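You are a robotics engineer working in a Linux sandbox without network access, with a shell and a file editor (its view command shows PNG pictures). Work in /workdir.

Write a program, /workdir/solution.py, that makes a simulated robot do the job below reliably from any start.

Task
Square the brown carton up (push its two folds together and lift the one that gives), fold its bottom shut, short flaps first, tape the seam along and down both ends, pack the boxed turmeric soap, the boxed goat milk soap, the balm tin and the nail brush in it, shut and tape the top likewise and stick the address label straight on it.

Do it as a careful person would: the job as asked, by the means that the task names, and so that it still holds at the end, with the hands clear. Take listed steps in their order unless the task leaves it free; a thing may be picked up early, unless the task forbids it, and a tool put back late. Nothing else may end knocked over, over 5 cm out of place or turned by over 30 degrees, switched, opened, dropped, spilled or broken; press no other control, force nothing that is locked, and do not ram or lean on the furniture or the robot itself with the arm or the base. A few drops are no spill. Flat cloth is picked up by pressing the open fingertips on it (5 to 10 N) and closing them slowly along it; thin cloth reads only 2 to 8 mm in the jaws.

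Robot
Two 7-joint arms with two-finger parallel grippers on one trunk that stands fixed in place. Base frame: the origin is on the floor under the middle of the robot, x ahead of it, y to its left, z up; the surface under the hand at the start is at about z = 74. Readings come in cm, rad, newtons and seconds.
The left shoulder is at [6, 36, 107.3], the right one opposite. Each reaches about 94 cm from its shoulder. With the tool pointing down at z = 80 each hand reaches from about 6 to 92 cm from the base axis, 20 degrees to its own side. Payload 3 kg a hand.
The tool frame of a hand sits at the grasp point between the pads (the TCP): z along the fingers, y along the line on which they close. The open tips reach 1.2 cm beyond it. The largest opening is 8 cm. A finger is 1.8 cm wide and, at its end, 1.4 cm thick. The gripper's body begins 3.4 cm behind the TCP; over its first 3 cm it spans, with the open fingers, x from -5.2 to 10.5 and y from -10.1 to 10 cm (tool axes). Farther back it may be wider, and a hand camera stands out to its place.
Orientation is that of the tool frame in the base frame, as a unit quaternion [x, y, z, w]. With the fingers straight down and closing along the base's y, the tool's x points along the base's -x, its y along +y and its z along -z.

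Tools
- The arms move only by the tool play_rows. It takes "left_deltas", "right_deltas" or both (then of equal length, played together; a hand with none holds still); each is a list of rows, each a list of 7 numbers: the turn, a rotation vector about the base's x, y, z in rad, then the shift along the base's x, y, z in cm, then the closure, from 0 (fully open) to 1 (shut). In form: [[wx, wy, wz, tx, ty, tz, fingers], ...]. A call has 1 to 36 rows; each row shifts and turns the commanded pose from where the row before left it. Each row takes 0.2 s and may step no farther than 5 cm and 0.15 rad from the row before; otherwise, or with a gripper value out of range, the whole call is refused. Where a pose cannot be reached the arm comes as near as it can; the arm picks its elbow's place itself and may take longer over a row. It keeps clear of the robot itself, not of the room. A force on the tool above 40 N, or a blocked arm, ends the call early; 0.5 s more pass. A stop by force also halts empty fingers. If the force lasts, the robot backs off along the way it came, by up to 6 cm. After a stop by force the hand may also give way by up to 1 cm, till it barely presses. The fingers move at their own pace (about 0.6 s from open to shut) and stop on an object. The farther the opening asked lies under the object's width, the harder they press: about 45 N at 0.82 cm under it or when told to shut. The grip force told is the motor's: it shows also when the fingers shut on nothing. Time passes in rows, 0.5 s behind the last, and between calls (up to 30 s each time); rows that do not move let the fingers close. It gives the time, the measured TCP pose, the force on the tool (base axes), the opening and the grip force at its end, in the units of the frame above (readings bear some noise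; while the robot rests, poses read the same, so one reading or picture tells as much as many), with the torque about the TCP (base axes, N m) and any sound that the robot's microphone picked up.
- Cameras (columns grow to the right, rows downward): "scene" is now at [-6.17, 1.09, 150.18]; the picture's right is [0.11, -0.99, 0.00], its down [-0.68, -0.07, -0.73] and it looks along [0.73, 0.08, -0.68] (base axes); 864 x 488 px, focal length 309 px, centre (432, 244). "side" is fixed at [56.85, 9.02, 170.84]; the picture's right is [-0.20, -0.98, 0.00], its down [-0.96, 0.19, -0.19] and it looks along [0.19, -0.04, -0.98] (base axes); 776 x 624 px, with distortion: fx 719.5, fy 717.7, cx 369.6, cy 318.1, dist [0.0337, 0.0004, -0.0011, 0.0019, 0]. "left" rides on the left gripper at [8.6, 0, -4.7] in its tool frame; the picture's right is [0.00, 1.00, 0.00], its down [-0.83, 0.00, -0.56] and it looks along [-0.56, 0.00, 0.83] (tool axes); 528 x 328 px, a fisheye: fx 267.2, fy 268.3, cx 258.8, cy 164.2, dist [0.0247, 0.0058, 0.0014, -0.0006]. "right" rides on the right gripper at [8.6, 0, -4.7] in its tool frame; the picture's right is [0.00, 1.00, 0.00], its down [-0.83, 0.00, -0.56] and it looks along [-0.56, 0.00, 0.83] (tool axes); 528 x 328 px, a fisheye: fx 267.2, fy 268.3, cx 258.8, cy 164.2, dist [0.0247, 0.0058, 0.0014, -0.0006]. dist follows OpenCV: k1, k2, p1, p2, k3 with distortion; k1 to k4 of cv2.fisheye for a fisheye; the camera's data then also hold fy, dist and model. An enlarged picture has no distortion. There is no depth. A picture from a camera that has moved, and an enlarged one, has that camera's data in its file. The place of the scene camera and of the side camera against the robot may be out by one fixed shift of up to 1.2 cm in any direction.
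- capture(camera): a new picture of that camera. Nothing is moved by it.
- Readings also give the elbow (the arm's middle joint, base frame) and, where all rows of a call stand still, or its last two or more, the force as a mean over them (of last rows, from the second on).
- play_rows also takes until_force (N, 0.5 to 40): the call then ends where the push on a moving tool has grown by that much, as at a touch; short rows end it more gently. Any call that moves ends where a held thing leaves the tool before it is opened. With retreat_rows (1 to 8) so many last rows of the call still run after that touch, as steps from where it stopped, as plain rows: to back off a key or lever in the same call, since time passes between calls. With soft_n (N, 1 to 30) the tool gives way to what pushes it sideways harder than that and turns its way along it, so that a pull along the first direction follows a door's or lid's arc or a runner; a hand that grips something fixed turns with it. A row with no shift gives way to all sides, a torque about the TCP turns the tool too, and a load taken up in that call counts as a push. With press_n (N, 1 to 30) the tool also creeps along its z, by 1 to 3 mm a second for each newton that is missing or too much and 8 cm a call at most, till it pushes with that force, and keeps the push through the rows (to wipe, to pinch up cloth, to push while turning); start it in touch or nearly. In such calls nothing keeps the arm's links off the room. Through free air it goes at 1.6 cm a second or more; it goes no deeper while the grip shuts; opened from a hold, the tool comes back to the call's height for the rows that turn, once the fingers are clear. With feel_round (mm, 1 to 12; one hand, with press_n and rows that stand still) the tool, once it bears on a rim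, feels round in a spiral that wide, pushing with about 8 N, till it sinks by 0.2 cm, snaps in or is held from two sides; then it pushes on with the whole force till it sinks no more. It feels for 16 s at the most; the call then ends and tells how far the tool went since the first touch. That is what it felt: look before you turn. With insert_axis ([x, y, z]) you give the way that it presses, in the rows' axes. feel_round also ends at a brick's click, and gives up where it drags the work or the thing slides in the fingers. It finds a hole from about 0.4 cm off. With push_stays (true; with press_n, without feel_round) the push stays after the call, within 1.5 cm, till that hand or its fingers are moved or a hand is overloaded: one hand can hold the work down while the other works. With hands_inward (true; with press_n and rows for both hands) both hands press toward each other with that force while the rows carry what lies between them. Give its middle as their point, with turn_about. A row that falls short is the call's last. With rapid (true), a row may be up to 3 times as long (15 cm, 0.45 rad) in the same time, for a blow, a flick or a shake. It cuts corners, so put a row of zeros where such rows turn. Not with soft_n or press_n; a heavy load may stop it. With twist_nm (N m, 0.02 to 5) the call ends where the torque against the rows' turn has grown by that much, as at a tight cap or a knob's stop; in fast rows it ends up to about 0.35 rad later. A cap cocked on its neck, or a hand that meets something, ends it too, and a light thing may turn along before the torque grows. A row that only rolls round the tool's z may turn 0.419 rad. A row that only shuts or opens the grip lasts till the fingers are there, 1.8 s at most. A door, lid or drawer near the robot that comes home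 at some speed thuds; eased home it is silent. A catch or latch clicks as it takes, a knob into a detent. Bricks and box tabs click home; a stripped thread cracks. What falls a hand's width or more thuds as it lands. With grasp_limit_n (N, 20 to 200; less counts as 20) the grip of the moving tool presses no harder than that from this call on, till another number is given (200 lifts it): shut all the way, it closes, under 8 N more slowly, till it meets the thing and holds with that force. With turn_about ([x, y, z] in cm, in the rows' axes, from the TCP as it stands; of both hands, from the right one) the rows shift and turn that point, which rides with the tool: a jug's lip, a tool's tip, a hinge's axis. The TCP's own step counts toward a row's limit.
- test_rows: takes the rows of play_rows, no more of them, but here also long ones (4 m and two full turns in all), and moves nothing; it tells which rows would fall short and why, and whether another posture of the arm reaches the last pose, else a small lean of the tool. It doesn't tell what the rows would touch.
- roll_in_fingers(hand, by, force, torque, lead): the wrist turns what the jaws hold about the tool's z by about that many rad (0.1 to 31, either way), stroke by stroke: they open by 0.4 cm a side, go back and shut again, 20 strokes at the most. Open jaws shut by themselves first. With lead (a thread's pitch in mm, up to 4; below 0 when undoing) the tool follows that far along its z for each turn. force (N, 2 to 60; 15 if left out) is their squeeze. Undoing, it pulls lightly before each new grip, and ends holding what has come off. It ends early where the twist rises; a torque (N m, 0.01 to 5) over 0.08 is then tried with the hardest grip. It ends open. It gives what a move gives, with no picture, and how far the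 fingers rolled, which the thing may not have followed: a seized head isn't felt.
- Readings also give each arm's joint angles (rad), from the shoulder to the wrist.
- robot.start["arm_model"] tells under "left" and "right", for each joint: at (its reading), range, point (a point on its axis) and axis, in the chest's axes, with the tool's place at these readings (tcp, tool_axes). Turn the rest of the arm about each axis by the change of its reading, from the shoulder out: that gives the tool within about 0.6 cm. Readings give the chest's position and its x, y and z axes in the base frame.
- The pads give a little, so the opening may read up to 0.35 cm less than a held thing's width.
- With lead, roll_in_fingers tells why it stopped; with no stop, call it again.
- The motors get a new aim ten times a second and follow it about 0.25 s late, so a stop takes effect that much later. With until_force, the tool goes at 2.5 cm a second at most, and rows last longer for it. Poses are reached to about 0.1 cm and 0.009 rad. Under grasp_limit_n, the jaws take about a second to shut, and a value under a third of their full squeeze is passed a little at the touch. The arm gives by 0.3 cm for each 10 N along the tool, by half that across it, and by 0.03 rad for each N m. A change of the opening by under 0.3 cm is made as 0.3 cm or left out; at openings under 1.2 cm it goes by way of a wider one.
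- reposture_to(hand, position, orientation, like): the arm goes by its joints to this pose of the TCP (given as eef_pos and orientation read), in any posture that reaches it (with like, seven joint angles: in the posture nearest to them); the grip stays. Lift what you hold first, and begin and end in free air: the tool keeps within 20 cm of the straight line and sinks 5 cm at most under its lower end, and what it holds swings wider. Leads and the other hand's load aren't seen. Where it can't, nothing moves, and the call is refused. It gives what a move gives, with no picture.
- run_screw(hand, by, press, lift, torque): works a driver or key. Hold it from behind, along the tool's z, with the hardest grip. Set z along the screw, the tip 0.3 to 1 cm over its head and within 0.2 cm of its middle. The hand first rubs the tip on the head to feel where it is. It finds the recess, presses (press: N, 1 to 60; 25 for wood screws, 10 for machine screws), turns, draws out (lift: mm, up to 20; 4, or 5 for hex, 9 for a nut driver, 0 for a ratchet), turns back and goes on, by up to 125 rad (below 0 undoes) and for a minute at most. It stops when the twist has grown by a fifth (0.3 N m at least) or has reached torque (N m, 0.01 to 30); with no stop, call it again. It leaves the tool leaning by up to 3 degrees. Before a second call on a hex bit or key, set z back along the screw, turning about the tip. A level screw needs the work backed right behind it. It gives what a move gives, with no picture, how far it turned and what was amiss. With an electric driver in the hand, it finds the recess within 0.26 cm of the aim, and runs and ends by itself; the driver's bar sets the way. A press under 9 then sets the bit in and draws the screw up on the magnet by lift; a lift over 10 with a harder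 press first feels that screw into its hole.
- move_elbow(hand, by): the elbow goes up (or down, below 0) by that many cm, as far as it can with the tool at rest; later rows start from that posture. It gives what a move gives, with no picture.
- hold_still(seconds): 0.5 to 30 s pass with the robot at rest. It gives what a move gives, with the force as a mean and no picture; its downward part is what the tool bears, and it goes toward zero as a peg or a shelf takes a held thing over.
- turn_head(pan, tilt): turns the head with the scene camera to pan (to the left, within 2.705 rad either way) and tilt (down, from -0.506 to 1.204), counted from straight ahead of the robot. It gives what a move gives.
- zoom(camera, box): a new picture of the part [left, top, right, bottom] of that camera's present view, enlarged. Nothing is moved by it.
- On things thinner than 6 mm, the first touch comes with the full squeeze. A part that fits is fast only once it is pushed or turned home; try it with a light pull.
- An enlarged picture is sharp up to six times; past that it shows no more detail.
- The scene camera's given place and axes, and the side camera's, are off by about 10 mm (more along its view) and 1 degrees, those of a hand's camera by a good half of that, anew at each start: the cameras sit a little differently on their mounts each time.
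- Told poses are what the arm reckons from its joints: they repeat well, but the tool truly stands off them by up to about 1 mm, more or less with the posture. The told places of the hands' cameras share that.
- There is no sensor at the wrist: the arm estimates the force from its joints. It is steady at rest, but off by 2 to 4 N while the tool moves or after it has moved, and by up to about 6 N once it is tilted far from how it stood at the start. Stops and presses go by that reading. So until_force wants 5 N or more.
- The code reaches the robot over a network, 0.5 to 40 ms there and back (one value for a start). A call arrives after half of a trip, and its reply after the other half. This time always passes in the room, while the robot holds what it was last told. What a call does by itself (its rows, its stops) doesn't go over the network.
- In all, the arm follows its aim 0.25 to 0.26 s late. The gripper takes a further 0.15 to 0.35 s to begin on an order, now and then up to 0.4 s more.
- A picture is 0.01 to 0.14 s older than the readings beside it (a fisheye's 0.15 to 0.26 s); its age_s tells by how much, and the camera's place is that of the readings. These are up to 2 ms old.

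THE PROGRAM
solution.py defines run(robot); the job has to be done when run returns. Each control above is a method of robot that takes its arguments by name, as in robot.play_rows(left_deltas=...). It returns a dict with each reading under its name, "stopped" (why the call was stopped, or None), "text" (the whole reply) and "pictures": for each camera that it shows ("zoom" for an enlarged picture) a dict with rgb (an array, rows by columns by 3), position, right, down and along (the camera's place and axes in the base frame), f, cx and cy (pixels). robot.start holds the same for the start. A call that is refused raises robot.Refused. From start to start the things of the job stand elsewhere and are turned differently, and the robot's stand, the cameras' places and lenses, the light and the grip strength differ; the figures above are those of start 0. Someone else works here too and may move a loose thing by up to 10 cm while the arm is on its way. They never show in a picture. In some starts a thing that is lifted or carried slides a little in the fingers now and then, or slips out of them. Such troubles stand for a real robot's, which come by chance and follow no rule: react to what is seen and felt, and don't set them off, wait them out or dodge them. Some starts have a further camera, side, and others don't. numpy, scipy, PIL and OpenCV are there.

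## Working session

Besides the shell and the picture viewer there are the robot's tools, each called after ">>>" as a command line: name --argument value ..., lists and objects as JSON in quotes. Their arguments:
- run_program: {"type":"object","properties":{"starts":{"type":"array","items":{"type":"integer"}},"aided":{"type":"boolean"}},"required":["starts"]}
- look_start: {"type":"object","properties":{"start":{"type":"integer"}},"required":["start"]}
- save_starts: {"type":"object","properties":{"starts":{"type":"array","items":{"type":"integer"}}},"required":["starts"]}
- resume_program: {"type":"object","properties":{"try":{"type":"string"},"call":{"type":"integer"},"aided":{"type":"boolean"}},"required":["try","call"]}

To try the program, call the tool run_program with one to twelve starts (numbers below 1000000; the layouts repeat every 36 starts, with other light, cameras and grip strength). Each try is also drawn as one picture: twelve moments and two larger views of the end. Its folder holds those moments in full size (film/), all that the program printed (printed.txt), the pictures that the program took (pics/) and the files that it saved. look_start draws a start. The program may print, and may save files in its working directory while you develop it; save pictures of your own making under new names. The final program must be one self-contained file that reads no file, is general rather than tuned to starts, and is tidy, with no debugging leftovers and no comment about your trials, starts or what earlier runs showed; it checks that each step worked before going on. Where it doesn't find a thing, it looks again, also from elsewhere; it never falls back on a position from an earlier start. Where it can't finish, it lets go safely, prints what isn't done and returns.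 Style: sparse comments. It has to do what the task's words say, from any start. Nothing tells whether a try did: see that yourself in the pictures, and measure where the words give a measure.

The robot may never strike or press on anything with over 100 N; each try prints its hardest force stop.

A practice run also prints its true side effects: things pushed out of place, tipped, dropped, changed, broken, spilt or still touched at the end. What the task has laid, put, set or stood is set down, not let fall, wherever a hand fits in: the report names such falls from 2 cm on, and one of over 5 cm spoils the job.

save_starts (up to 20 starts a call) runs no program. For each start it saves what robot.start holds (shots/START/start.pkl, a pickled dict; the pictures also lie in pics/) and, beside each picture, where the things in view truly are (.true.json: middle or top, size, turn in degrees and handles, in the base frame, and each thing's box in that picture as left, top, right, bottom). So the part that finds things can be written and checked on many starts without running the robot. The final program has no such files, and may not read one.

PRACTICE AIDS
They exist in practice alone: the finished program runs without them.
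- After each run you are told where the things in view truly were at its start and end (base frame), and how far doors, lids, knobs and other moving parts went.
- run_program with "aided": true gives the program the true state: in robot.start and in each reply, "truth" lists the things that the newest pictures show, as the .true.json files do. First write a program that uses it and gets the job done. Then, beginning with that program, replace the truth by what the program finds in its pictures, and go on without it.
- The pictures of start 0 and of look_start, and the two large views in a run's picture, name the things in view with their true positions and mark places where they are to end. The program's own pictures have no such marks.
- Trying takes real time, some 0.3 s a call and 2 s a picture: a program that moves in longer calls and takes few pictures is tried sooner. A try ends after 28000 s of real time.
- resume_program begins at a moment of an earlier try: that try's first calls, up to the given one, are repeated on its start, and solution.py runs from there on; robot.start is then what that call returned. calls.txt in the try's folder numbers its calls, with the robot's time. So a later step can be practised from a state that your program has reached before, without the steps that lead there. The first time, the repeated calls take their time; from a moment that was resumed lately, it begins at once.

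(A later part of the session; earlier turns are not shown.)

```bash
cd /workdir; cat dev/e.py; cat dev/rec.py; cat dev/mk.sh; cat dev/cam.py; cat dev/sheet.py
```

```text
def run(robot):
    a=Arms(robot)
    a.go(**{h:(vec(56,30*SIDE[h],106),tilted(-X,10),0) for h in HANDS})
    V=a.look(*HANDS); M={}
    for h,view in zip(HANDS,V):
        P=[p for p in patches([view],'green',MAT,close=3) if p[0][1]*SIDE[h]>0]; M[h]=at_height(P[0][0],MAT); print(h,P[0])
    for yaw,tilt,D in ((265,5,33),(180,45,30),(95,5,33),(30,25,30),(150,20,24)):
        ok=a.go(**{h:viewing(M[h],heading(yaw*SIDE[h]),tilt,D) for h in HANDS}); a.look(*HANDS)
        if not ok: print(yaw,a.reply['text'][:200])
    C=vec(67,-7,75)
    a.go(left=viewing(C+8*Y,heading(120),10,34),right=viewing(C-8*Y,heading(-120),10,34)); a.look(*HANDS)
    a.go(left=viewing(vec(86,23,81.5),heading(180),5,24),right=viewing(M['right'],heading(180),20,26)); a.look(*HANDS)
    a.go(left=viewing(M['left']+vec(-4,-5,2),heading(270),25,18)); a.look('left')
    a.go(left=viewing(M['left']+vec(5,4,2),heading(270),25,18)); a.look('left')
import pickle as _pk, os as _os
class _Rec:
    """dev only: logs replies; on a resume, replays the logged ones first"""
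    def __init__(s,robot,log=None,n=0):
        s._r=robot; s.Refused=robot.Refused; s._old=[]; s._n=n; s._k=0; s._f=open('log.pkl','wb'); s.start=robot.start; s._warned=False
        if log:
            f=open(log,'rb')
            while True:
                try: s._old.append(_pk.load(f))
                except EOFError: break
            s.start=s._old.pop(0)
        _pk.dump(s.start,s._f)
    @property
    def replaying(s): return s._k<s._n
    def __getattr__(s,name):
        def call(**kw):
            if s._k<s._n:
                nm,okw,r=s._old.pop(0)
                assert nm==name,('replay differs',s._k+1,nm,name)
                if not s._warned and not _same(okw,kw): _print('!! replay args differ at call',s._k+1,name); s._warned=True
            else:
                try: r=getattr(s._r,name)(**kw)
                except s.Refused as e: r=('refused',str(e))
            s._k+=1
            _pk.dump((name,kw,r),s._f); s._f.flush()
            if isinstance(r,tuple): raise s.Refused(r[1])
            return r
        return call
def _same(a,b):
    if set(a)!=set(b): return False
    for k in a:
        try:
            if np.shape(a[k])!=np.shape(b[k]) or not np.allclose(a[k],b[k],atol=2e-2): return False
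        except TypeError:
            if a[k]!=b[k]: return False
    return True
_print=print
_REC=[None]
def print(*a,**k):
    r=_REC[0]
    if r is not None and r.replaying: return
    _print(f'[{r._k if r else 0}]',*a,**k,flush=True)
def _wrap(fn,log,n):
    def run(robot):
        _REC[0]=_Rec(robot,log,n); fn(_REC[0])
    return run
#!/bin/bash
# usage: mk.sh files... [@try call]
cd /workdir; F=(); LOG=None; N=0
while [ $# -gt 0 ]; do case $1 in @*) LOG="'/workdir/runs/${1:1}/log.pkl'"; N=$2; shift;; *) F+=($1);; esac; shift; done
cat "${F[@]}" dev/rec.py > solution.py; echo "run=_wrap(run,$LOG,$N)" >> solution.py; python3 -m py_compile solution.py; rm -rf __pycache__
import numpy as np, cv2, json, pickle
def load(png):
    c=json.load(open(png[:-4]+'.json'))
    for k in ('position','right','down','along','dist'):
        if k in c: c[k]=np.array(c[k],float)
    c['rgb']=cv2.imread(png)[:,:,::-1].copy(); return c
def logs(name):
    f=open(f'/workdir/runs/{name}/log.pkl','rb'); L=[]
    while True:
        try: L.append(pickle.load(f))
        except EOFError: return L
def project(c,P):
    d=np.asarray(P,float)-c['position']; z=np.maximum(d@c['along'],1e-3); x=d@c['right']/z; y=d@c['down']/z
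    if c.get('model')=='fisheye':
        r=np.maximum(np.hypot(x,y),1e-9); t=np.arctan(r); k=c['dist']; t2=t*t
        s=t*(1+t2*(k[0]+t2*(k[1]+t2*(k[2]+t2*k[3]))))/r; x,y=x*s,y*s
    elif 'dist' in c:
        k=c['dist']; r2=x*x+y*y; s=1+r2*(k[0]+r2*(k[1]+r2*k[4]))
        x,y=x*s+2*k[2]*x*y+k[3]*(r2+2*x*x),y*s+k[2]*(r2+2*y*y)+2*k[3]*x*y
    return np.stack([c['cx']+c['f']*x,c['cy']+c.get('fy',c['f'])*y],-1)
def ray(c,u,v):
    d=c['along']+c['right']*(u-c['cx'])/c['f']+c['down']*(v-c['cy'])/c['f']; return d/np.linalg.norm(d)
def hit(c,u,v,z):
    d=ray(c,u,v); return c['position']+d*(z-c['position'][2])/d[2]
def ortho(c,o,e1,e2,r1,r2,k=20,grid=True):
    """picture right=e1, up=e2, ranges r1,r2 in cm about o"""
    a=np.arange(r1[0]*k,r1[1]*k)/k; b=np.arange(r2[1]*k,r2[0]*k,-1)/k
    P=np.asarray(o,float)+a[None,:,None]*np.asarray(e1,float)+b[:,None,None]*np.asarray(e2,float)
    uv=project(c,P).astype(np.float32); im=cv2.remap(c['rgb'][:,:,::-1].copy(),uv[...,0],uv[...,1],cv2.INTER_CUBIC)
    if grid:
        g=im.copy(); st=1 if k>=25 else 2 if k>=12 else 5
        for i in range(int(np.ceil(r1[0]/st))*st,int(r1[1])+1,st):
            x=int((i-r1[0])*k); cv2.line(g,(x,0),(x,im.shape[0]),(255,255,0),1)
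        for i in range(int(np.ceil(r2[0]/st))*st,int(r2[1])+1,st):
            y=int((r2[1]-i)*k); cv2.line(g,(0,y),(im.shape[1],y),(255,255,0),1)
        im=cv2.addWeighted(im,.75,g,.25,0)
        for i in range(int(np.ceil(r1[0]/st))*st,int(r1[1])+1,st): cv2.putText(im,str(i),(int((i-r1[0])*k)-6,12),0,.38,(0,255,255),1)
        for i in range(int(np.ceil(r2[0]/st))*st,int(r2[1])+1,st): cv2.putText(im,str(i),(1,int((r2[1]-i)*k)+4),0,.38,(0,255,255),1)
    return im
import sys,cv2,numpy as np
def sheet(files,out,cols,w):
    ims=[]
    for f in files:
        im=cv2.imread(f)
        if im is None: continue
        h=int(im.shape[0]*w/im.shape[1]); im=cv2.resize(im,(w,h),interpolation=cv2.INTER_AREA if w<im.shape[1] else cv2.INTER_CUBIC)
        cv2.putText(im,'/'.join(f.split('/')[-3:]).replace('/pics','').replace('.png',''),(3,14),0,0.45,(0,0,0),3)
        cv2.putText(im,'/'.join(f.split('/')[-3:]).replace('/pics','').replace('.png',''),(3,14),0,0.45,(0,255,255),1)
        ims.append(im)
    H=max(i.shape[0] for i in ims)
    rows=(len(ims)+cols-1)//cols
    S=np.zeros((rows*H,cols*w,3),np.uint8)
    for k,i in enumerate(ims): S[k//cols*H:k//cols*H+i.shape[0],k%cols*w:k%cols*w+w]=i
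    cv2.imwrite(out,S)
if __name__=='__main__':
    sheet(sys.argv[4:],sys.argv[1],int(sys.argv[2]),int(sys.argv[3]))
```

```bash
cd /workdir; cat dev/lib0.py; cat dev/p1.py
```

```text
import numpy as np, os, sys, pickle
from scipy.spatial.transform import Rotation as Rot, Slerp
np.set_printoptions(precision=2, suppress=True, linewidth=160)
A=lambda *a: np.array(a,float)
def unit(v):
    v=np.asarray(v,float); return v/np.linalg.norm(v)
def rot(axis,deg): return Rot.from_rotvec(unit(axis)*np.radians(deg)).as_matrix()
X,Y,Z=np.eye(3)
DOWN=np.diag([-1.,1,-1])
def frame(z,y=None,x=None):
    z=unit(z)
    if y is not None:
        y=unit(np.asarray(y)-z*(z@y)); return np.column_stack([np.cross(y,z),y,z])
    x=unit(np.asarray(x)-z*(z@x)); return np.column_stack([x,np.cross(z,x),z])
SIDES=('left','right')
class Bot:
    def __init__(s,robot):
        s.r=robot; s.last=robot.start; s.p={}; s.R={}; s.g={}
        for h in SIDES:
            s.sync(h); s.g[h]=0.0 if s.last[h+'_width']>7.9 else (1.0 if s.last[h+'_gripper_force']>5 else 1-s.last[h+'_width']/8)
    def sync(s,h):
        s.p[h]=np.array(s.last[h+'_eef_pos']); s.R[h]=Rot.from_quat(s.last[h+'_orientation']).as_matrix()
    def pos(s,h): return np.array(s.last[h+'_eef_pos'])
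    def force(s,h): return np.array(s.last[h+'_force'])
    def seg(s,p0,R0,p1,R1,v,w):
        rv=Rot.from_matrix(R1@R0.T).as_rotvec()
        return max(1,int(np.ceil(max(np.linalg.norm(p1-p0)/v,np.linalg.norm(rv)/w))))
    def go(s,left=None,right=None,v=3.0,w=0.12,**kw):
        """each hand: list of (p,R,g) waypoints or a single one"""
        W={h:([x] if isinstance(x,tuple) else x) for h,x in (('left',left),('right',right)) if x is not None}
        n=max(len(x) for x in W.values())
        cur={h:(s.p[h],s.R[h],s.g[h]) for h in W}
        P={h:[] for h in W}
        for i in range(n):
            nx={}
            for h in W:
                t=W[h][min(i,len(W[h])-1)]; t=tuple(t)+(None,)*(3-len(t))
                nx[h]=tuple(cur[h][k] if t[k] is None else t[k] for k in range(3))
            m=max(s.seg(cur[h][0],cur[h][1],np.asarray(nx[h][0],float),nx[h][1],v,w) for h in W)
            for h in W:
                rv=Rot.from_matrix(nx[h][1]@cur[h][1].T).as_rotvec()
                for k in range(1,m+1):
                    P[h].append((cur[h][0]+(np.asarray(nx[h][0],float)-cur[h][0])*k/m,Rot.from_rotvec(rv*k/m).as_matrix()@cur[h][1],nx[h][2]))
                cur[h]=(np.asarray(nx[h][0],float),nx[h][1],nx[h][2])
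        return s.play(P,**kw)
    def play(s,P,**kw):
        N=len(next(iter(P.values())))
        for a in range(0,N,36):
            args={}
            for h in P:
                rows=[]; p,R=s.p[h],s.R[h]
                for q,Q,g in P[h][a:a+36]:
                    rows.append([float(x) for x in (*Rot.from_matrix(Q@R.T).as_rotvec(),*(q-p),g)]); p,R=q,Q
                args[h+'_deltas']=rows; s.p[h],s.R[h],s.g[h]=p,R,g
            s.last=s.r.play_rows(**args,**kw)
            extra=[l for l in s.last['text'].split('\n') if not l.startswith(('t:','left_','right_','chest','head','left joints allow','right joints allow','stops so'))]
            if extra: print('   >>',' | '.join(extra))
            bad=s.last['stopped'] or 'out of reach' in s.last['text']
            if bad or any(k in kw for k in ('soft_n','press_n')):
                for h in P: s.sync(h)
            if bad: return False
        return True
    def show(s,tag='',hs=SIDES):
        print(tag,'t',s.last['t'],*[f"| {h[0]} {s.pos(h)} F {s.force(h)} w {s.last[h+'_width']} " for h in hs])
    def q(s,h): return np.array(s.last[h+'_joint angles'])
    def truth(s,cam='side',key='carton'):
        s.cap(cam)
        for t in sorted(s.tr or [],key=lambda t:t['name']):
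            if key in t['name']: print('    ',t['name'].replace('brown carton','C'),*[f'{k} {t[k]}' for k in ('centre','top','yaw','tilt','now') if k in t])
    def repo(s,h,p,R,like=None):
        kw={} if like is None else {'like':[float(x) for x in like]}
        s.last=s.r.reposture_to(hand=h,position=[float(x) for x in p],orientation=[float(x) for x in Rot.from_matrix(R).as_quat()],**kw); s.sync(h)
    def look(s,cam,target,half):
        c=s.cap(cam); d=np.asarray(target)-c['position']; z=d@c['along']
        u=c['cx']+c['f']*(d@c['right'])/z; v=c['cy']+c['f']*(d@c['down'])/z; r=c['f']*half/z
        H,W=c['rgb'].shape[:2]; k=H/W
        return s.zoom(cam,[max(0,u-r),max(0,v-r*k),min(W,u+r),min(H,v+r*k)])
    def zoom(s,cam,box): 
        r=s.r.zoom(camera=cam,box=[int(b) for b in box]); s.tr=r.get('truth'); return r['pictures']['zoom']
    def cap(s,cam):
        r=s.r.capture(camera=cam); s.tr=r.get('truth'); return r['pictures'][cam]
    def aim(s,target,along,dist,up=None):
        """tool pose whose camera looks along 'along' at target"""
        a=unit(along); d=unit((X if up is None else up)-a*(a@(X if up is None else up))); r=np.cross(d,a)
        Rc=np.column_stack([r,d,a]); Rt=np.column_stack([A(0,1,0),A(-.827,0,-.562),A(-.562,0,.827)])
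        R=Rc@Rt.T; R=Rot.from_matrix(R).as_matrix()
        return (np.asarray(target)-a*dist-R@A(8.6,0,-4.7),R)
def wall(b,cams=('side',)):
    T={}
    for c in cams:
        b.cap(c); T.update({t['name'][13:]:t for t in b.tr if 'carton' in t['name']})
    ab=lambda k:''.join(w[0] if w not in('back','bottom') else w[:2] for w in k.split()[:2])
    print('   ',*[f"{k}:{t.get('centre',t.get('top'))} {t.get('now',t.get('yaw'))} {t.get('tilt','')};" for k,t in T.items() if k==('' if '' in T else 'inside')],*[f"{ab(k)} {t['now']:.0f}" for k,t in sorted(T.items()) if 'now' in t])
    return T
def start_carton(robot):
    t=[t for t in robot.start['truth'] if t['name']=='brown carton inside'][0]
    Rc=rot(Z,t['yaw']+90); return A(*t['top'][:2],74)+Rc@A(4.15,0,0),Rc@X,Rc@Y

def state(b,tag='',cams=('side','scene'),quiet=False):
    T={}
    for c in cams:
        b.cap(c); T.update({t['name'][13:]:t for t in b.tr if 'carton' in t['name']})
        if '' in T and len(T)>6: break
    w=[T[k]['now'] if k!='back wall' else 180-T[k]['now'] for k in ('left wall','right wall','back wall') if k in T]
    a=w[0] if w else None
    fl=' '.join(f"{k[0] if k[:2]!='ba' else 'k'}{k.split()[1][0].upper()}{t['now']:.0f}" for k,t in sorted(T.items()) if 'flap' in k)
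    t=T.get('inside') or {}; c=T.get('') or {}
    if not quiet: print(tag,'th',a and round(a,1),fl,'| in',t.get('top'),t.get('yaw'),'| c',c.get('centre'),c.get('yaw'),c.get('tilt'),'Fl',b.force('left'),'Fr',b.force('right'))
    return T,a
def lying(b,tag=''):
    T,a=state(b,tag)
    if 'inside' not in T:
        t=T['']; Rc=rot(Z,t['yaw']+90); return A(*t['centre'][:2],74),Rc@X,Rc@Y,a
    t=T['inside']; Rc=rot(Z,t['yaw']+90)
    return A(*t['top'][:2],74)+Rc@A(4.15,0,0),Rc@X,Rc@Y,a
def standing(b,tag=''):
    """centre G, unit u to the far end, v to the left"""
    T,a=state(b,tag)
    if '' in T: t=T['']; k=''
    else: t=T['back wall']; k='b'
    if 'inside' in T:
        G=A(*T['inside']['top']); yaw=T['inside']['yaw']
    else:
        yaw=t['yaw']; G=None
    u=rot(Z,yaw)@X; u=u*np.sign(u[0]); v=np.cross(Z,u)
    if G is None:
        if '' in T and 'back wall' in T: G=(A(*T['']['centre'])+A(*T['back wall']['centre']))/2
        else: G=A(*t['centre']); G=G+7.67*v*np.sign((A(66,-3,0)-G)@v)
    G[2]=0
    return G,u,v
EDGE=54
def run(robot):
    b=Bot(robot)
    C,ex,ey=start_carton(robot)
    HL=lambda ey:frame(-Z,x=ey); HR=lambda ey:frame(-Z,x=-ey)
    def pts(C,ey,h): return C+5*ey+Z*(2.0+h),C-15*ey+Z*(2.45+h)
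    l,r=pts(C,ey,8); b.go(left=(l,HL(ey),1),right=(r,HR(ey),1),w=.14)
    l,r=pts(C,ey,.7); b.go(left=(l,),right=(r,),v=1.5); b.show()
    l,r=pts(C,ey,-.9); b.go(left=(l,),right=(r,),v=.4); b.show()
    C1=A(EDGE+8.2,2,74)
    l,r=pts(C1,Y,-.9); b.go(left=(l,HL(Y)),right=(r,HR(Y)),v=.7); b.show()
    l,r=pts(C1,Y,3); b.go(left=(l,),right=(r,),v=1)
    C,ex,ey,a=lying(b)
    g=.4
    def poses(tl,zl,tr,zr):
        RL=rot(ex,-tl)@HL(ey); RR=rot(ex,tr)@HR(ey)
        el=C+11*ey; el[2]=zl; er=C-26*ey; er[2]=zr
        return el-RL@A(-.9,0,1.2),RL,er-RR@A(-.9,0,1.2),RR
    pl,RL,pr,RR=poses(8,74.28,-8,74.6)
    b.go(left=[(pl+ey+3*Z,RL,g),(pl+ey+.5*Z,),(pl+ey,)],right=[(pr-ey+3*Z,RR,g),(pr-ey+.5*Z,),(pr-ey,)],v=1.5); b.show()
    pl,RL,pr,RR=poses(8,74.28,8,74.82)
    b.go(left=(pl+.6*ey,RL),right=(pr-.6*ey,RR),v=1)
    b.go(left=(pl-.4*ey,),right=(pr+.4*ey,),v=.3)
    for o in (.5,.8,1.1,1.4,1.7):
        b.go(left=(pl-o*ey,),right=(pr+o*ey+1.5*Z,),v=.3); _,_,_,a=lying(b,o)
        if a>4: break
    def at(a): t=np.radians(a); return (pr+ey*(15-15*np.cos(t))+Z*(15*np.sin(t)-.52+.4),)
    b.go(left=(pl-.1*ey,),right=[(at(8)[0]+.3*ey,)],v=.5)
    b.go(right=[at(x) for x in range(12,53,4)],v=1.1); lying(b,'top')
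    b.last=robot.hold_still(seconds=6); lying(b,'held')
    b.go(right=[at(x) for x in range(48,19,-4)]+[(at(18)[0]-2*ey,)],v=1.1)
    b.go(left=[(pl+.7*ey+2*Z,),(pl+4*ey+22*Z,)],right=[(at(18)[0]-3*ey+3*Z,),(A(50,-20,98),)])
    C,ex,ey,a=lying(b,'rel')
    M=C-11*ey+.35*Z
    def pinch(a,back=0,s=4.0):
        t=np.radians(a); u=-ey*np.cos(t)+Z*np.sin(t); n=np.cross(ex,-u)
        n=ey*np.sin(t)+Z*np.cos(t)
        return (M+s*u-.175*n-ex*(12.2-1.0+back),frame(ex,x=u))
    p,R=pinch(a,5)
    b.repo('right',p+A(0,-3,17),pinch(60)[1],like=[0.78,0.6,0.06,2.48,-2.31,1.66,0.4]); b.show(); print(b.q('right'))
    b.go(right=[(p+8*Z,R),(p,R,.7)],w=.14); b.show(); print(b.q('right'))
    b.go(right=pinch(a),v=1); b.cap('right'); b.go(right=(None,None,1)); b.show()
    b.go(right=[pinch(x) for x in np.linspace(a,90,12)],w=.12); lying(b,90); print(b.q('right'))
    b.go(right=[pinch(x) for x in np.linspace(90,133,8)],w=.12); lying(b,133); print(b.q('right'),b.last['right_ft_torque'],b.last['right_width'])
    b.last=robot.hold_still(seconds=12); lying(b,'held')
    sh=lambda x,dy:(pinch(x)[0]+dy*ey,pinch(x)[1])
    b.go(right=[pinch(x) for x in np.linspace(133,90,8)]+[sh(90,-3)],w=.1,v=1); state(b,'back')
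    b.go(right=(None,None,.6))
    p,R=sh(90,-3); b.go(right=(p-4.5*ex,),left=(A(48,36,105),)); C,ex,ey,a=lying(b,'out')
    R=frame(ex,x=-ey); p=C-11.0*ex+15.5*Z
    b.go(right=[(p-4.5*ex,R,.5)],w=.14); b.go(right=(p,),v=1.2); b.go(right=(None,None,1)); b.show(); print(b.q('right'))
    Cc=C+7.85*Z; off=R.T@(Cc-p); R0=R
    def hold(c,Q): return (c-Q@R0@off,Q@R0)
    G1=A(65.5,-4,86.3)
    W=[hold(Cc+4*Z,np.eye(3))]+[hold(Cc+(G1-Cc)*u+Z*(4+4*np.sin(np.pi*u)),rot(Z,-108*u**2)@rot(Y,90*u)) for u in np.linspace(0,1,13)[1:]]
    b.go(right=W,v=2,w=.12); state(b,'air'); print(b.q('right'),b.last['right_elbow'])
    Q=rot(Z,-108)@rot(Y,90)
    b.go(right=[hold(G1+1.2*Z,Q),hold(G1+.1*Z,Q)],v=.7); b.show()
    b.go(right=(None,None,.5)); b.go(right=(b.p['right']+A(0,0,5),))
    G,u,v=standing(b,'free')
    zh=86.4+4.45
    G,u,v=close_flaps(b,G,u,v,86.4)
    tape(b,G,u,v,86.4)
    flip(b)
def many(W): return {h:[w[h] for w in W] for h in SIDES}
def close_flaps(b,G,u,v,zc,fs=0,fl=0):
    zh=zc+4.45; zl=zc+4.8
    def sf(a,h,w=8,lam=18):
        o={}
        for hd,n,x,l in (('left',u,v,lam),('right',-u,-v,0)):
            Q=rot(np.cross(Z,n),-l); R=Q@frame(-Z,x=x)
            o[hd]=(G-11.2*n+a*n+(zh+h)*Z+Q@(1.2*Z-w/2*n),R,1-w/8)
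        return o
    for n in (u,-u):
        H=G-11.2*n+zh*Z; R=frame(-Z,x=-v)
        def at(f,r=7.25): t=np.radians(f); return (H+r*np.cos(t)*Z+7.5*np.sin(t)*n+1.2*Z,R,1)
        b.go(right=[(b.p['right']*A(1,1,0)+(zh+11)*Z,),at(fs,9.5)],w=.14)
        b.go(right=[at(f) for f in [fs]+list(range(0,21,5))+[30,40,50,60,68]],v=.6); b.last=b.r.hold_still(seconds=1)
    b.go(right=[(b.p['right']+5*Z,),sf(1.6,8.5)['right']]); G,u,v=standing(b,'dragged'); G=centre(b)*A(1,1,0)
    b.go(**sf(1.6,8.5),w=.14)
    for W in (((1.7,5.4),(2.7,4.4),(2.8,2),(2.6,0)),((2.2,-2),(1.6,-3.8))):
        b.go(**many([sf(*w) for w in W]),v=.6); state(b,W[-1])
    b.last=b.r.hold_still(seconds=4)
    b.go(**many([sf(2.2,-1),sf(2.2,9.5)]),v=1.5); G,u,v=standing(b,'up')
    def lf(f,r,gam=38,du=-2,gap=1.35):
        o={}; t=np.radians(f); g=np.radians(gam)
        for h,s in (('left',1),('right',-1)):
            R=frame(-s*v*np.cos(g)-Z*np.sin(g),x=s*v*np.sin(g)-Z*np.cos(g))
            c=G+du*u+s*v*(7.67-r*np.sin(t)+gap*np.cos(t))+Z*(zl+r*np.cos(t)+gap*np.sin(t))
            o[h]=(c-R@A(0,0,.3),R,.4)
        return o
    b.go(left=[(A(50,22,106),)])
    if fl:
        b.go(**lf(0,12,80,gap=9.5),w=.14); b.go(**lf(0,2.5,80,gap=9.5),v=1.5); state(b,'by')
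        b.go(**many([lf(0,2.8,80,gap=6),lf(0,4.5,70,gap=3.4)]),v=.6); state(b,'half'); b.go(**many([lf(0,5.5,50,gap=1.9),lf(0,5.5)]),v=.6); state(b,'0')
    else: b.go(**lf(0,11,gap=10),w=.14); b.go(**lf(0,5.5,gap=2.5))
    b.go(**many([lf(*w) for w in ((15,5.5),(30,5.2),(50,4.5),(70,4),(80,3.6),(94,3.6))]),v=.5); state(b,'shut')
    b.last=b.r.hold_still(seconds=4)
    b.go(**many([lf(60,4.5),lf(30,5,gap=3),lf(20,7,gap=8)]),v=1.5)
    return standing(b,'rel')
def tape(b,G,u,v,zc):
    zt=zc+5.0
    def hold(a,h,lean=35):
        R=rot(v,-lean)@frame(-Z,x=-u); return (G+a*u+(zt+h)*Z-R@A(.9,0,1.2),R,0)
    b.go(right=(A(62,-36,98),DOWN,.3),w=.14); t=find(b,'gun',('right','side','scene'))
    b.go(left=[hold(-3,8)],w=.14); b.go(left=hold(-3,-.6),v=.6); state(b,'held'); print(b.q('left'))
    G,u,v=standing(b,'again')
    Rg=rot(Z,t['yaw']); pg=A(*t['handles'][0])+Rg@A(4,0,0)
    def gs(tag):
        for c in ('side',):
            b.cap(c); t=[t for t in b.tr if 'gun' in t['name']]
            if t: break
        if not t: print(tag,'no gun',b.last['right_width']); return
        t=t[0]; R=b.R['right']; p=b.pos('right')
        print(tag,'handle',R.T@(A(*t['handles'][0])-p),'centre',R.T@(A(*t['centre'])-p),b.last['right_width'],b.last['right_gripper_force'],b.force('right'),b.last['right_ft_torque'])
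    b.go(right=[(pg+8*Z,Rg@DOWN)]); b.go(right=(pg,),v=1.2); b.go(right=(None,None,1)); gs('grip')
    def gun(a,z,beta):
        t=np.radians(beta); x=u*np.cos(t)-Z*np.sin(t); y=u*np.sin(t)+Z*np.cos(t)
        return (G+a*u+(zt+z)*Z-19.5*x+3.45*y,frame(v,x=-x))
    b.go(right=[(pg+2*Z,)],v=.6); p,R=gun(15,3,88)
    b.go(right=[(pg+6*Z,),(A(64,-36,104),),(p-18*v,R),(p,)],v=2,w=.1); gs('there')
    def st(tag):
        T,_=state(b,tag,quiet=True); t=[t for t in b.tr if 'gun' in t['name']]
        c=T.get('inside') or {}; x=b.R['right']; m=Rot.from_quat(b.last['right_orientation']).as_matrix()
        F=b.force('right'); Fl=b.force('left')
        print(tag,'F',A(F@u,F@v,F[2]),'M %.2f'%(np.array(b.last['right_ft_torque'])@v),'w',b.last['right_width'],'Fl',A(Fl@u,Fl@v,Fl[2]),c.get('top'),c.get('yaw'),[round(T[k]['now']) for k in sorted(T) if 'bottom' in k],t and t[0]['foot_top_z'],[x['name'] for x in b.tr if 'tape' in x['name'] and 'gun' not in x['name'] and 'mat' not in x['name']])
    b.go(right=gun(14.5,-5,94),left=hold(-3,-1.2),v=1); st('by'); G,u,v=standing(b)
    for a in (13,12.6,12.3,12,11.7):
        b.go(right=gun(a,-5,94),v=.3); st(a)
    b.go(right=gun(11.7,-1,94),v=.4); st('top')
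    b.go(right=[gun(11.7,-.3,94),gun(11.5,.4,94),gun(11,.7,92),gun(10,.8,90)],v=.3); st('corner')
    for a in (8,6):
        b.go(right=gun(a,.75,88),v=.5); st(a)
    def side(a,w,h,gam=55):
        g=np.radians(gam); R=frame(-v*np.cos(g)-Z*np.sin(g),x=v*np.sin(g)-Z*np.cos(g))
        return (G+a*u+w*v+(zt+h)*Z-R@A(.9,0,1.2),R,.5)
    b.go(left=hold(-3,2),v=.7); st('lifted')
    b.go(left=[(hold(-4,4)[0]+6*v,),side(-2,11,4),side(0,5.8,1.5)],w=.14); st('side'); b.cap('left'); print(b.q('left'))
    b.go(left=side(0,5.8,-.8),v=.5); st('pressed')
    for a,be in ((0,80),(-5,72),(-10,60)):
        b.go(right=gun(a,.75,be),v=.8); st(a)
    b.look('side',G+zt*Z,18)
    b.go(right=[gun(-11.3,.8,62),gun(-12.4,1.0,58),gun(-13.3,.3,45),gun(-13.6,-1,28)],v=.6,w=.06); st('corner'); print(b.q('right'))
    for a in (-13.1,-12.8,-12.5,-12.3):
        b.go(right=gun(a,-1,28),v=.3); st(a)
    for z in (-4,-7):
        b.go(right=gun(a,z,28),v=.5); st(z)
    b.look('scene',G-11*u+zt*Z,16)
    for be in (40,44,47,50,53):
        b.go(right=gun(a-.3,-7,be),v=1,w=.05); snap='snap' in b.last['text']; st(be)
        if snap: break
    b.go(right=gun(-16,-6,be),v=.6); st('away')
    p,R=gun(-16,-2,be)
    b.go(right=[(p-14*v+5*u,R),(A(60,-38,96),Rg@DOWN),(pg+5*Z,)],v=2,w=.1); b.go(right=(pg+.05*Z,),v=.6); b.go(right=(None,None,.3)); b.go(right=(pg+14*Z,))
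    b.go(left=[side(0,7,3),side(-3,16,10)]); state(b,'done'); b.look('scene',G-11*u+(zt-4)*Z,14)
def clasp(G,a,pitch,half,gam=9,g=.55):
    f=np.cross(a,Z); t,k=np.radians([pitch,gam]); w=-Z*np.cos(t)+f*np.sin(t); o={}
    for h,s in (('left',1),('right',-1)):
        R=frame(-s*a*np.cos(k)+w*np.sin(k),x=-s*a*np.sin(k)-w*np.cos(k)); o[h]=(G+s*a*half-R@A(.9,0,1.2),R,g)
    return o
def centre(b,tag=''):
    T,a=state(b,tag); P={k:A(*T[k]['centre']) for k in ('','back wall','left wall','right wall') if k in T}
    if 'left wall' in P and 'right wall' in P: return (P['left wall']+P['right wall'])/2
    if '' in P and 'back wall' in P: return (P['']+P['back wall'])/2
    print('no centre',list(T))
def flip(b):
    G,u,v=standing(b); c=centre(b); print(c)
    def sq(tag):
        print(tag,'squeeze %.1f'%((b.force('left')-b.force('right'))@v/2),b.force('left'),b.force('right'),b.q('left'),b.q('right'))
    if b.R['left'][2,0]<.3: b.go(left=[(A(60,24,102),DOWN),(A(62,20,102),frame(-Z,x=-v))],right=[(A(58,-30,100),DOWN),(A(58,-26,102),frame(-Z,x=Y))],w=.14)
    b.go(**clasp(c+8*Z,v,20,14),w=.14)
    box=np.array([[a,z] for a in (-11.35,11.35) for z in (7.4,-10.0)])
    P=c*A(1,1,0)+84.0*Z
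    for p0,goal,t0 in ((48,A(63,-3,0),0),(62,A(66,-4,0),90)):
        b.go(**clasp(P,v,p0,9.2),w=.14); sq('open')
        b.go(**clasp(P,v,p0,7.45),v=.3); sq('shut')
        W=[]
        for k in np.linspace(0,1,10):
            t=np.radians(t0+90*k); low=(-box[:,0]*np.sin(t)+box[:,1]*np.cos(t)).min()
            q=P+(goal-P)*k; q[2]=74-low+1.5; W.append(clasp(q,v,p0-90*k,7.45))
        b.go(**many(W[:5]),v=1.2,w=.08); sq('mid'); state(b)
        b.go(**many(W[5:]),v=1.2,w=.08); sq('end'); state(b)
        P=q-1.5*Z; b.go(**clasp(P,v,p0-90,7.45),v=.4); b.go(**clasp(P,v,p0-90,9.2),v=.6); state(b,'set')
    b.go(**clasp(P+5*Z,v,-20,12)); b.go(**clasp(P+20*Z,v,0,18,40)); print(centre(b,'up')); b.look('scene',P,20)
def find(b,key,cams):
    for c in cams:
        b.cap(c); t=[t for t in b.tr if key in t['name']]
        if t: return t[0]

def flare(b,G,u,v,top=100):
    zl=83.8
    def fl(f,r,gam=72,off=.9):
        o={}; t=np.radians(f); g=np.radians(gam)
        for h,s in (('left',1),('right',-1)):
            R=frame(-s*v*np.cos(g)-Z*np.sin(g),x=s*v*np.sin(g)-Z*np.cos(g))
            c=G+s*v*(7.67+r*np.sin(t)-off*np.cos(t))+Z*(zl+r*np.cos(t)+off*np.sin(t))
            o[h]=(c-R@A(0,0,.5),R,.6)
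        return o
    b.go(**fl(0,12,85,2.2),w=.14); b.go(**fl(0,6.3,85,2.2),v=1); state(b,'in')
    b.go(**many([fl(f,6.0,85,1.1) for f in (5,20,40,60)]+[fl(f,5.6,85,1.0) for f in (80,top)]),v=.7); b.last=b.r.hold_still(seconds=4); state(b,top)
    b.go(**many([fl(70,5.6,85,1.5),fl(45,6,85,2),fl(20,14,85,2)]),v=1.2); state(b,'flared')
def tilted(d,tau):
    t=np.radians(tau); return frame(-Z*np.cos(t)+d*np.sin(t),x=d*np.cos(t)+Z*np.sin(t))
def flare_short(b,G,u,v):
    zh=83.45
    def sf(a,h,w=8,lam=18):
        o={}
        for hd,n,x,l in (('left',u,v,lam),('right',-u,-v,0)):
            Q=rot(np.cross(Z,n),-l); R=Q@frame(-Z,x=x)
            o[hd]=(G-11.2*n+a*n+(zh+h)*Z+Q@(1.2*Z-w/2*n),R,1-w/8)
        return o
    b.go(**sf(3,11),w=.14); b.go(**sf(2.6,6.2),v=1); state(b,'in')
    b.go(**many([sf(1.4,6.2),sf(-1.6,5.0)]),v=.6); state(b,'out'); b.last=b.r.hold_still(seconds=2)
    b.go(**many([sf(1.4,6.2),sf(2.6,11)]),v=1.5); state(b,'rest')
def pack(b,G,u,v):
    b.go(right=(A(55,-34,102),DOWN),left=(A(56,34,104),DOWN),w=.14)
    b.go(left=[(A(58,24,104),frame(-Z,x=-X)@rot(Z,0)),(A(58,24,104),frame(-Z,x=-Y))],w=.14)
    todo=list((('turmeric',5.6,2.6,-2.5,74.7,25,-1),('goat',5.6,2.6,-2.5,77.3,22,-1),('tin',5.4,2.6,4.0,74.9,15,1),('brush',3.6,2.9,-2.2,79.8,15,-1)))
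    while todo:
        name,wid,h,w,base,tau,sgn=todo[0]
        t=find(b,name,('left','scene','side')); c=A(*t['centre']); print(name,c,t['yaw'])
        d=rot(Z,t['yaw'])@X; d=-d*np.sign(d[1])
        if name=='tin': d=X
        R=tilted(d,tau)
        if name=='brush': R=rot(np.cross(np.cross(d,Z),Z),10)@R; print(R[:,2])
        dz=.6 if name!='tin' else .2
        p=c*A(1,1,0)+(74.5+h-dz)*Z; g=1-min(8,wid+2.2)/8
        if name=='tin': b.go(left=[(A(58,26,102),DOWN),(A(62,26,100),frame(-Z,x=Y))],w=.14)
        if name=='brush': b.go(left=[(A(60,24,102),DOWN)],w=.14)
        b.go(left=[(p+14*Z,R,g),(p+4*Z,)],w=.14); b.go(left=(p,),v=1); b.cap('left')
        b.go(left=(None,None,1),grasp_limit_n=20); b.show('grip',['left']); print(b.q('left'),b.last['left_gripper_force'])
        b.go(left=(p+3*Z,),v=1)
        R=tilted(sgn*v,tau); q=G+w*v+(base+h-dz)*Z
        b.go(left=[(p*A(1,1,0)+96*Z,),(q*A(1,1,0)+96*Z,R),(q*A(1,1,0)+89*Z,)],w=.14); b.show('over',['left'])
        if b.last['left_width']<2: print('LOST'); b.go(left=[(A(58,26,102),frame(-Z,x=-Y),0)],w=.14); continue
        todo.pop(0)
        b.go(left=(q,),v=1,until_force=8); b.show('down',['left'])
        if wid==5.6: q=q-1.2*v; b.go(left=(q,),v=.4); b.show('flush',['left'])
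        b.go(left=(None,None,g)); b.go(left=[(q+4*Z,),(q*A(1,1,0)+98*Z,)],v=1.5)
        t=find(b,name,('left','scene','side')); G=centre(b)*A(1,1,0)
        if t: e=A(*t['centre'])-G; print('   ->',e@u,e@v,e[2],t['yaw'],t.get('tilt'))
def close2(b,G,u,v,zc,f0=0):
    zh=zc+4.45; zl=zc+4.8
    def sf(a,h,w=8,lam=18):
        o={}
        for hd,n,x,l in (('left',u,v,lam),('right',-u,-v,0)):
            Q=rot(np.cross(Z,n),-l); R=Q@frame(-Z,x=x)
            o[hd]=(G-11.2*n+a*n+(zh+h)*Z+Q@(1.2*Z-w/2*n),R,1-w/8)
        return o
    b.go(**sf(-4.5,11),w=.14); b.go(**sf(-4.5,6),v=1.5)
    for W in (((-1,6),(1.7,5.4)),((2.7,4.4),(2.8,2)),((2.6,0),),((2.2,-2),(1.6,-3.8))):
        b.go(**many([sf(*w) for w in W]),v=.6); state(b,W[-1])
    b.last=b.r.hold_still(seconds=4)
    b.go(**many([sf(2.2,-1),sf(2.2,9.5)]),v=1.5); state(b,'up')
    def lf(f,r,gam=38,du=-2,gap=1.35):
        o={}; t=np.radians(f); g=np.radians(gam)
        for h,s in (('left',1),('right',-1)):
            R=frame(-s*v*np.cos(g)-Z*np.sin(g),x=s*v*np.sin(g)-Z*np.cos(g))
            c=G+du*u+s*v*(7.67-r*np.sin(t)+gap*np.cos(t))+Z*(zl+r*np.cos(t)+gap*np.sin(t))
            o[h]=(c-R@A(0,0,.3),R,.4)
        return o
    b.go(left=[(A(50,22,106),)]); b.go(**lf(0,9,gap=12),w=.14)
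    if f0<0:
        b.go(**lf(-60,9.5,gam=20,gap=2.0),w=.14); state(b,'by');  print(b.q('left'),b.q('right'))
        b.go(**many([lf(-60,6,gam=15,gap=1.6)]),v=.7); state(b,'under')
        b.go(**many([lf(-40,5.5,gam=15),lf(-20,5.5,gam=25),lf(0,5.5)]),v=.7); state(b,'0')
    else: b.go(**lf(0,5.5,gap=2.5))
    for k in range(2):
        b.go(**many([lf(*w) for w in ((15,5.5),(30,5.2),(50,4.5),(70,4),(80,3.6),(94,3.6))][2*k:]),v=.5); state(b,'shut')
        b.last=b.r.hold_still(seconds=4)
        b.go(**many([lf(60,4.5),lf(30,5,gap=3)]),v=1.5); state(b,'let')
    b.go(**lf(20,7,gap=8),v=1.5)
    return standing(b,'rel')

def label(b,G,u,v):
    b.go(left=[(A(60,26,102),DOWN),(A(66,26,100),frame(-Z,x=-Y))],right=(A(55,-34,102),DOWN),w=.14)
    t=find(b,'address',('left','side','scene')); c=A(*t['centre'])
    e=rot(Z,t['yaw']+90)@X; E=c-5.7*e
    def hand(tip,e,phi,g):
        k=np.radians(phi); R=frame(e*np.cos(k)-Z*np.sin(k),x=-np.cross(Z,e)); return (tip-1.2*R[:,2],R,g)
    def see(tag):
        b.cap('left'); t=find(b,'address',('side','scene','left'))
        if t: d=A(*t['centre'])-G; print(tag,A(d@u,d@v,d[2]),t['yaw'],t['tilt'],t['foot_top_z'],b.force('left'),b.last['left_width'])
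    b.go(left=[hand(E-4*e+8*Z,e,40,.6),hand(E-2*e+.5*Z,e,40,.6)],w=.14)
    b.go(left=hand(E+1.4*e+.5*Z,e,40,.6),v=.7); b.go(left=(None,None,1)); see('shut')
    b.go(left=[hand(E+d*e+h*Z,e,40,1) for d,h in ((1.6,1.5),(2.5,4),(3,7),(2,10),(-4,14))],v=.8); see('off')
    T=lambda a,h:G+a*u+3.85*v+(84+h)*Z
    b.go(left=hand(T(-1,12),u,40,1),v=2); see('over'); b.look('scene',T(0,3),14)
    for a,h,phi in ((-1,8,40),(-1.5,6.5,40),(-3,4,42),(-4.1,1.3,45)):
        b.go(left=hand(T(a,h),u,phi,1),v=.6); see((a,h))
    b.look('scene',T(0,0),12); print(b.q('left'))
```

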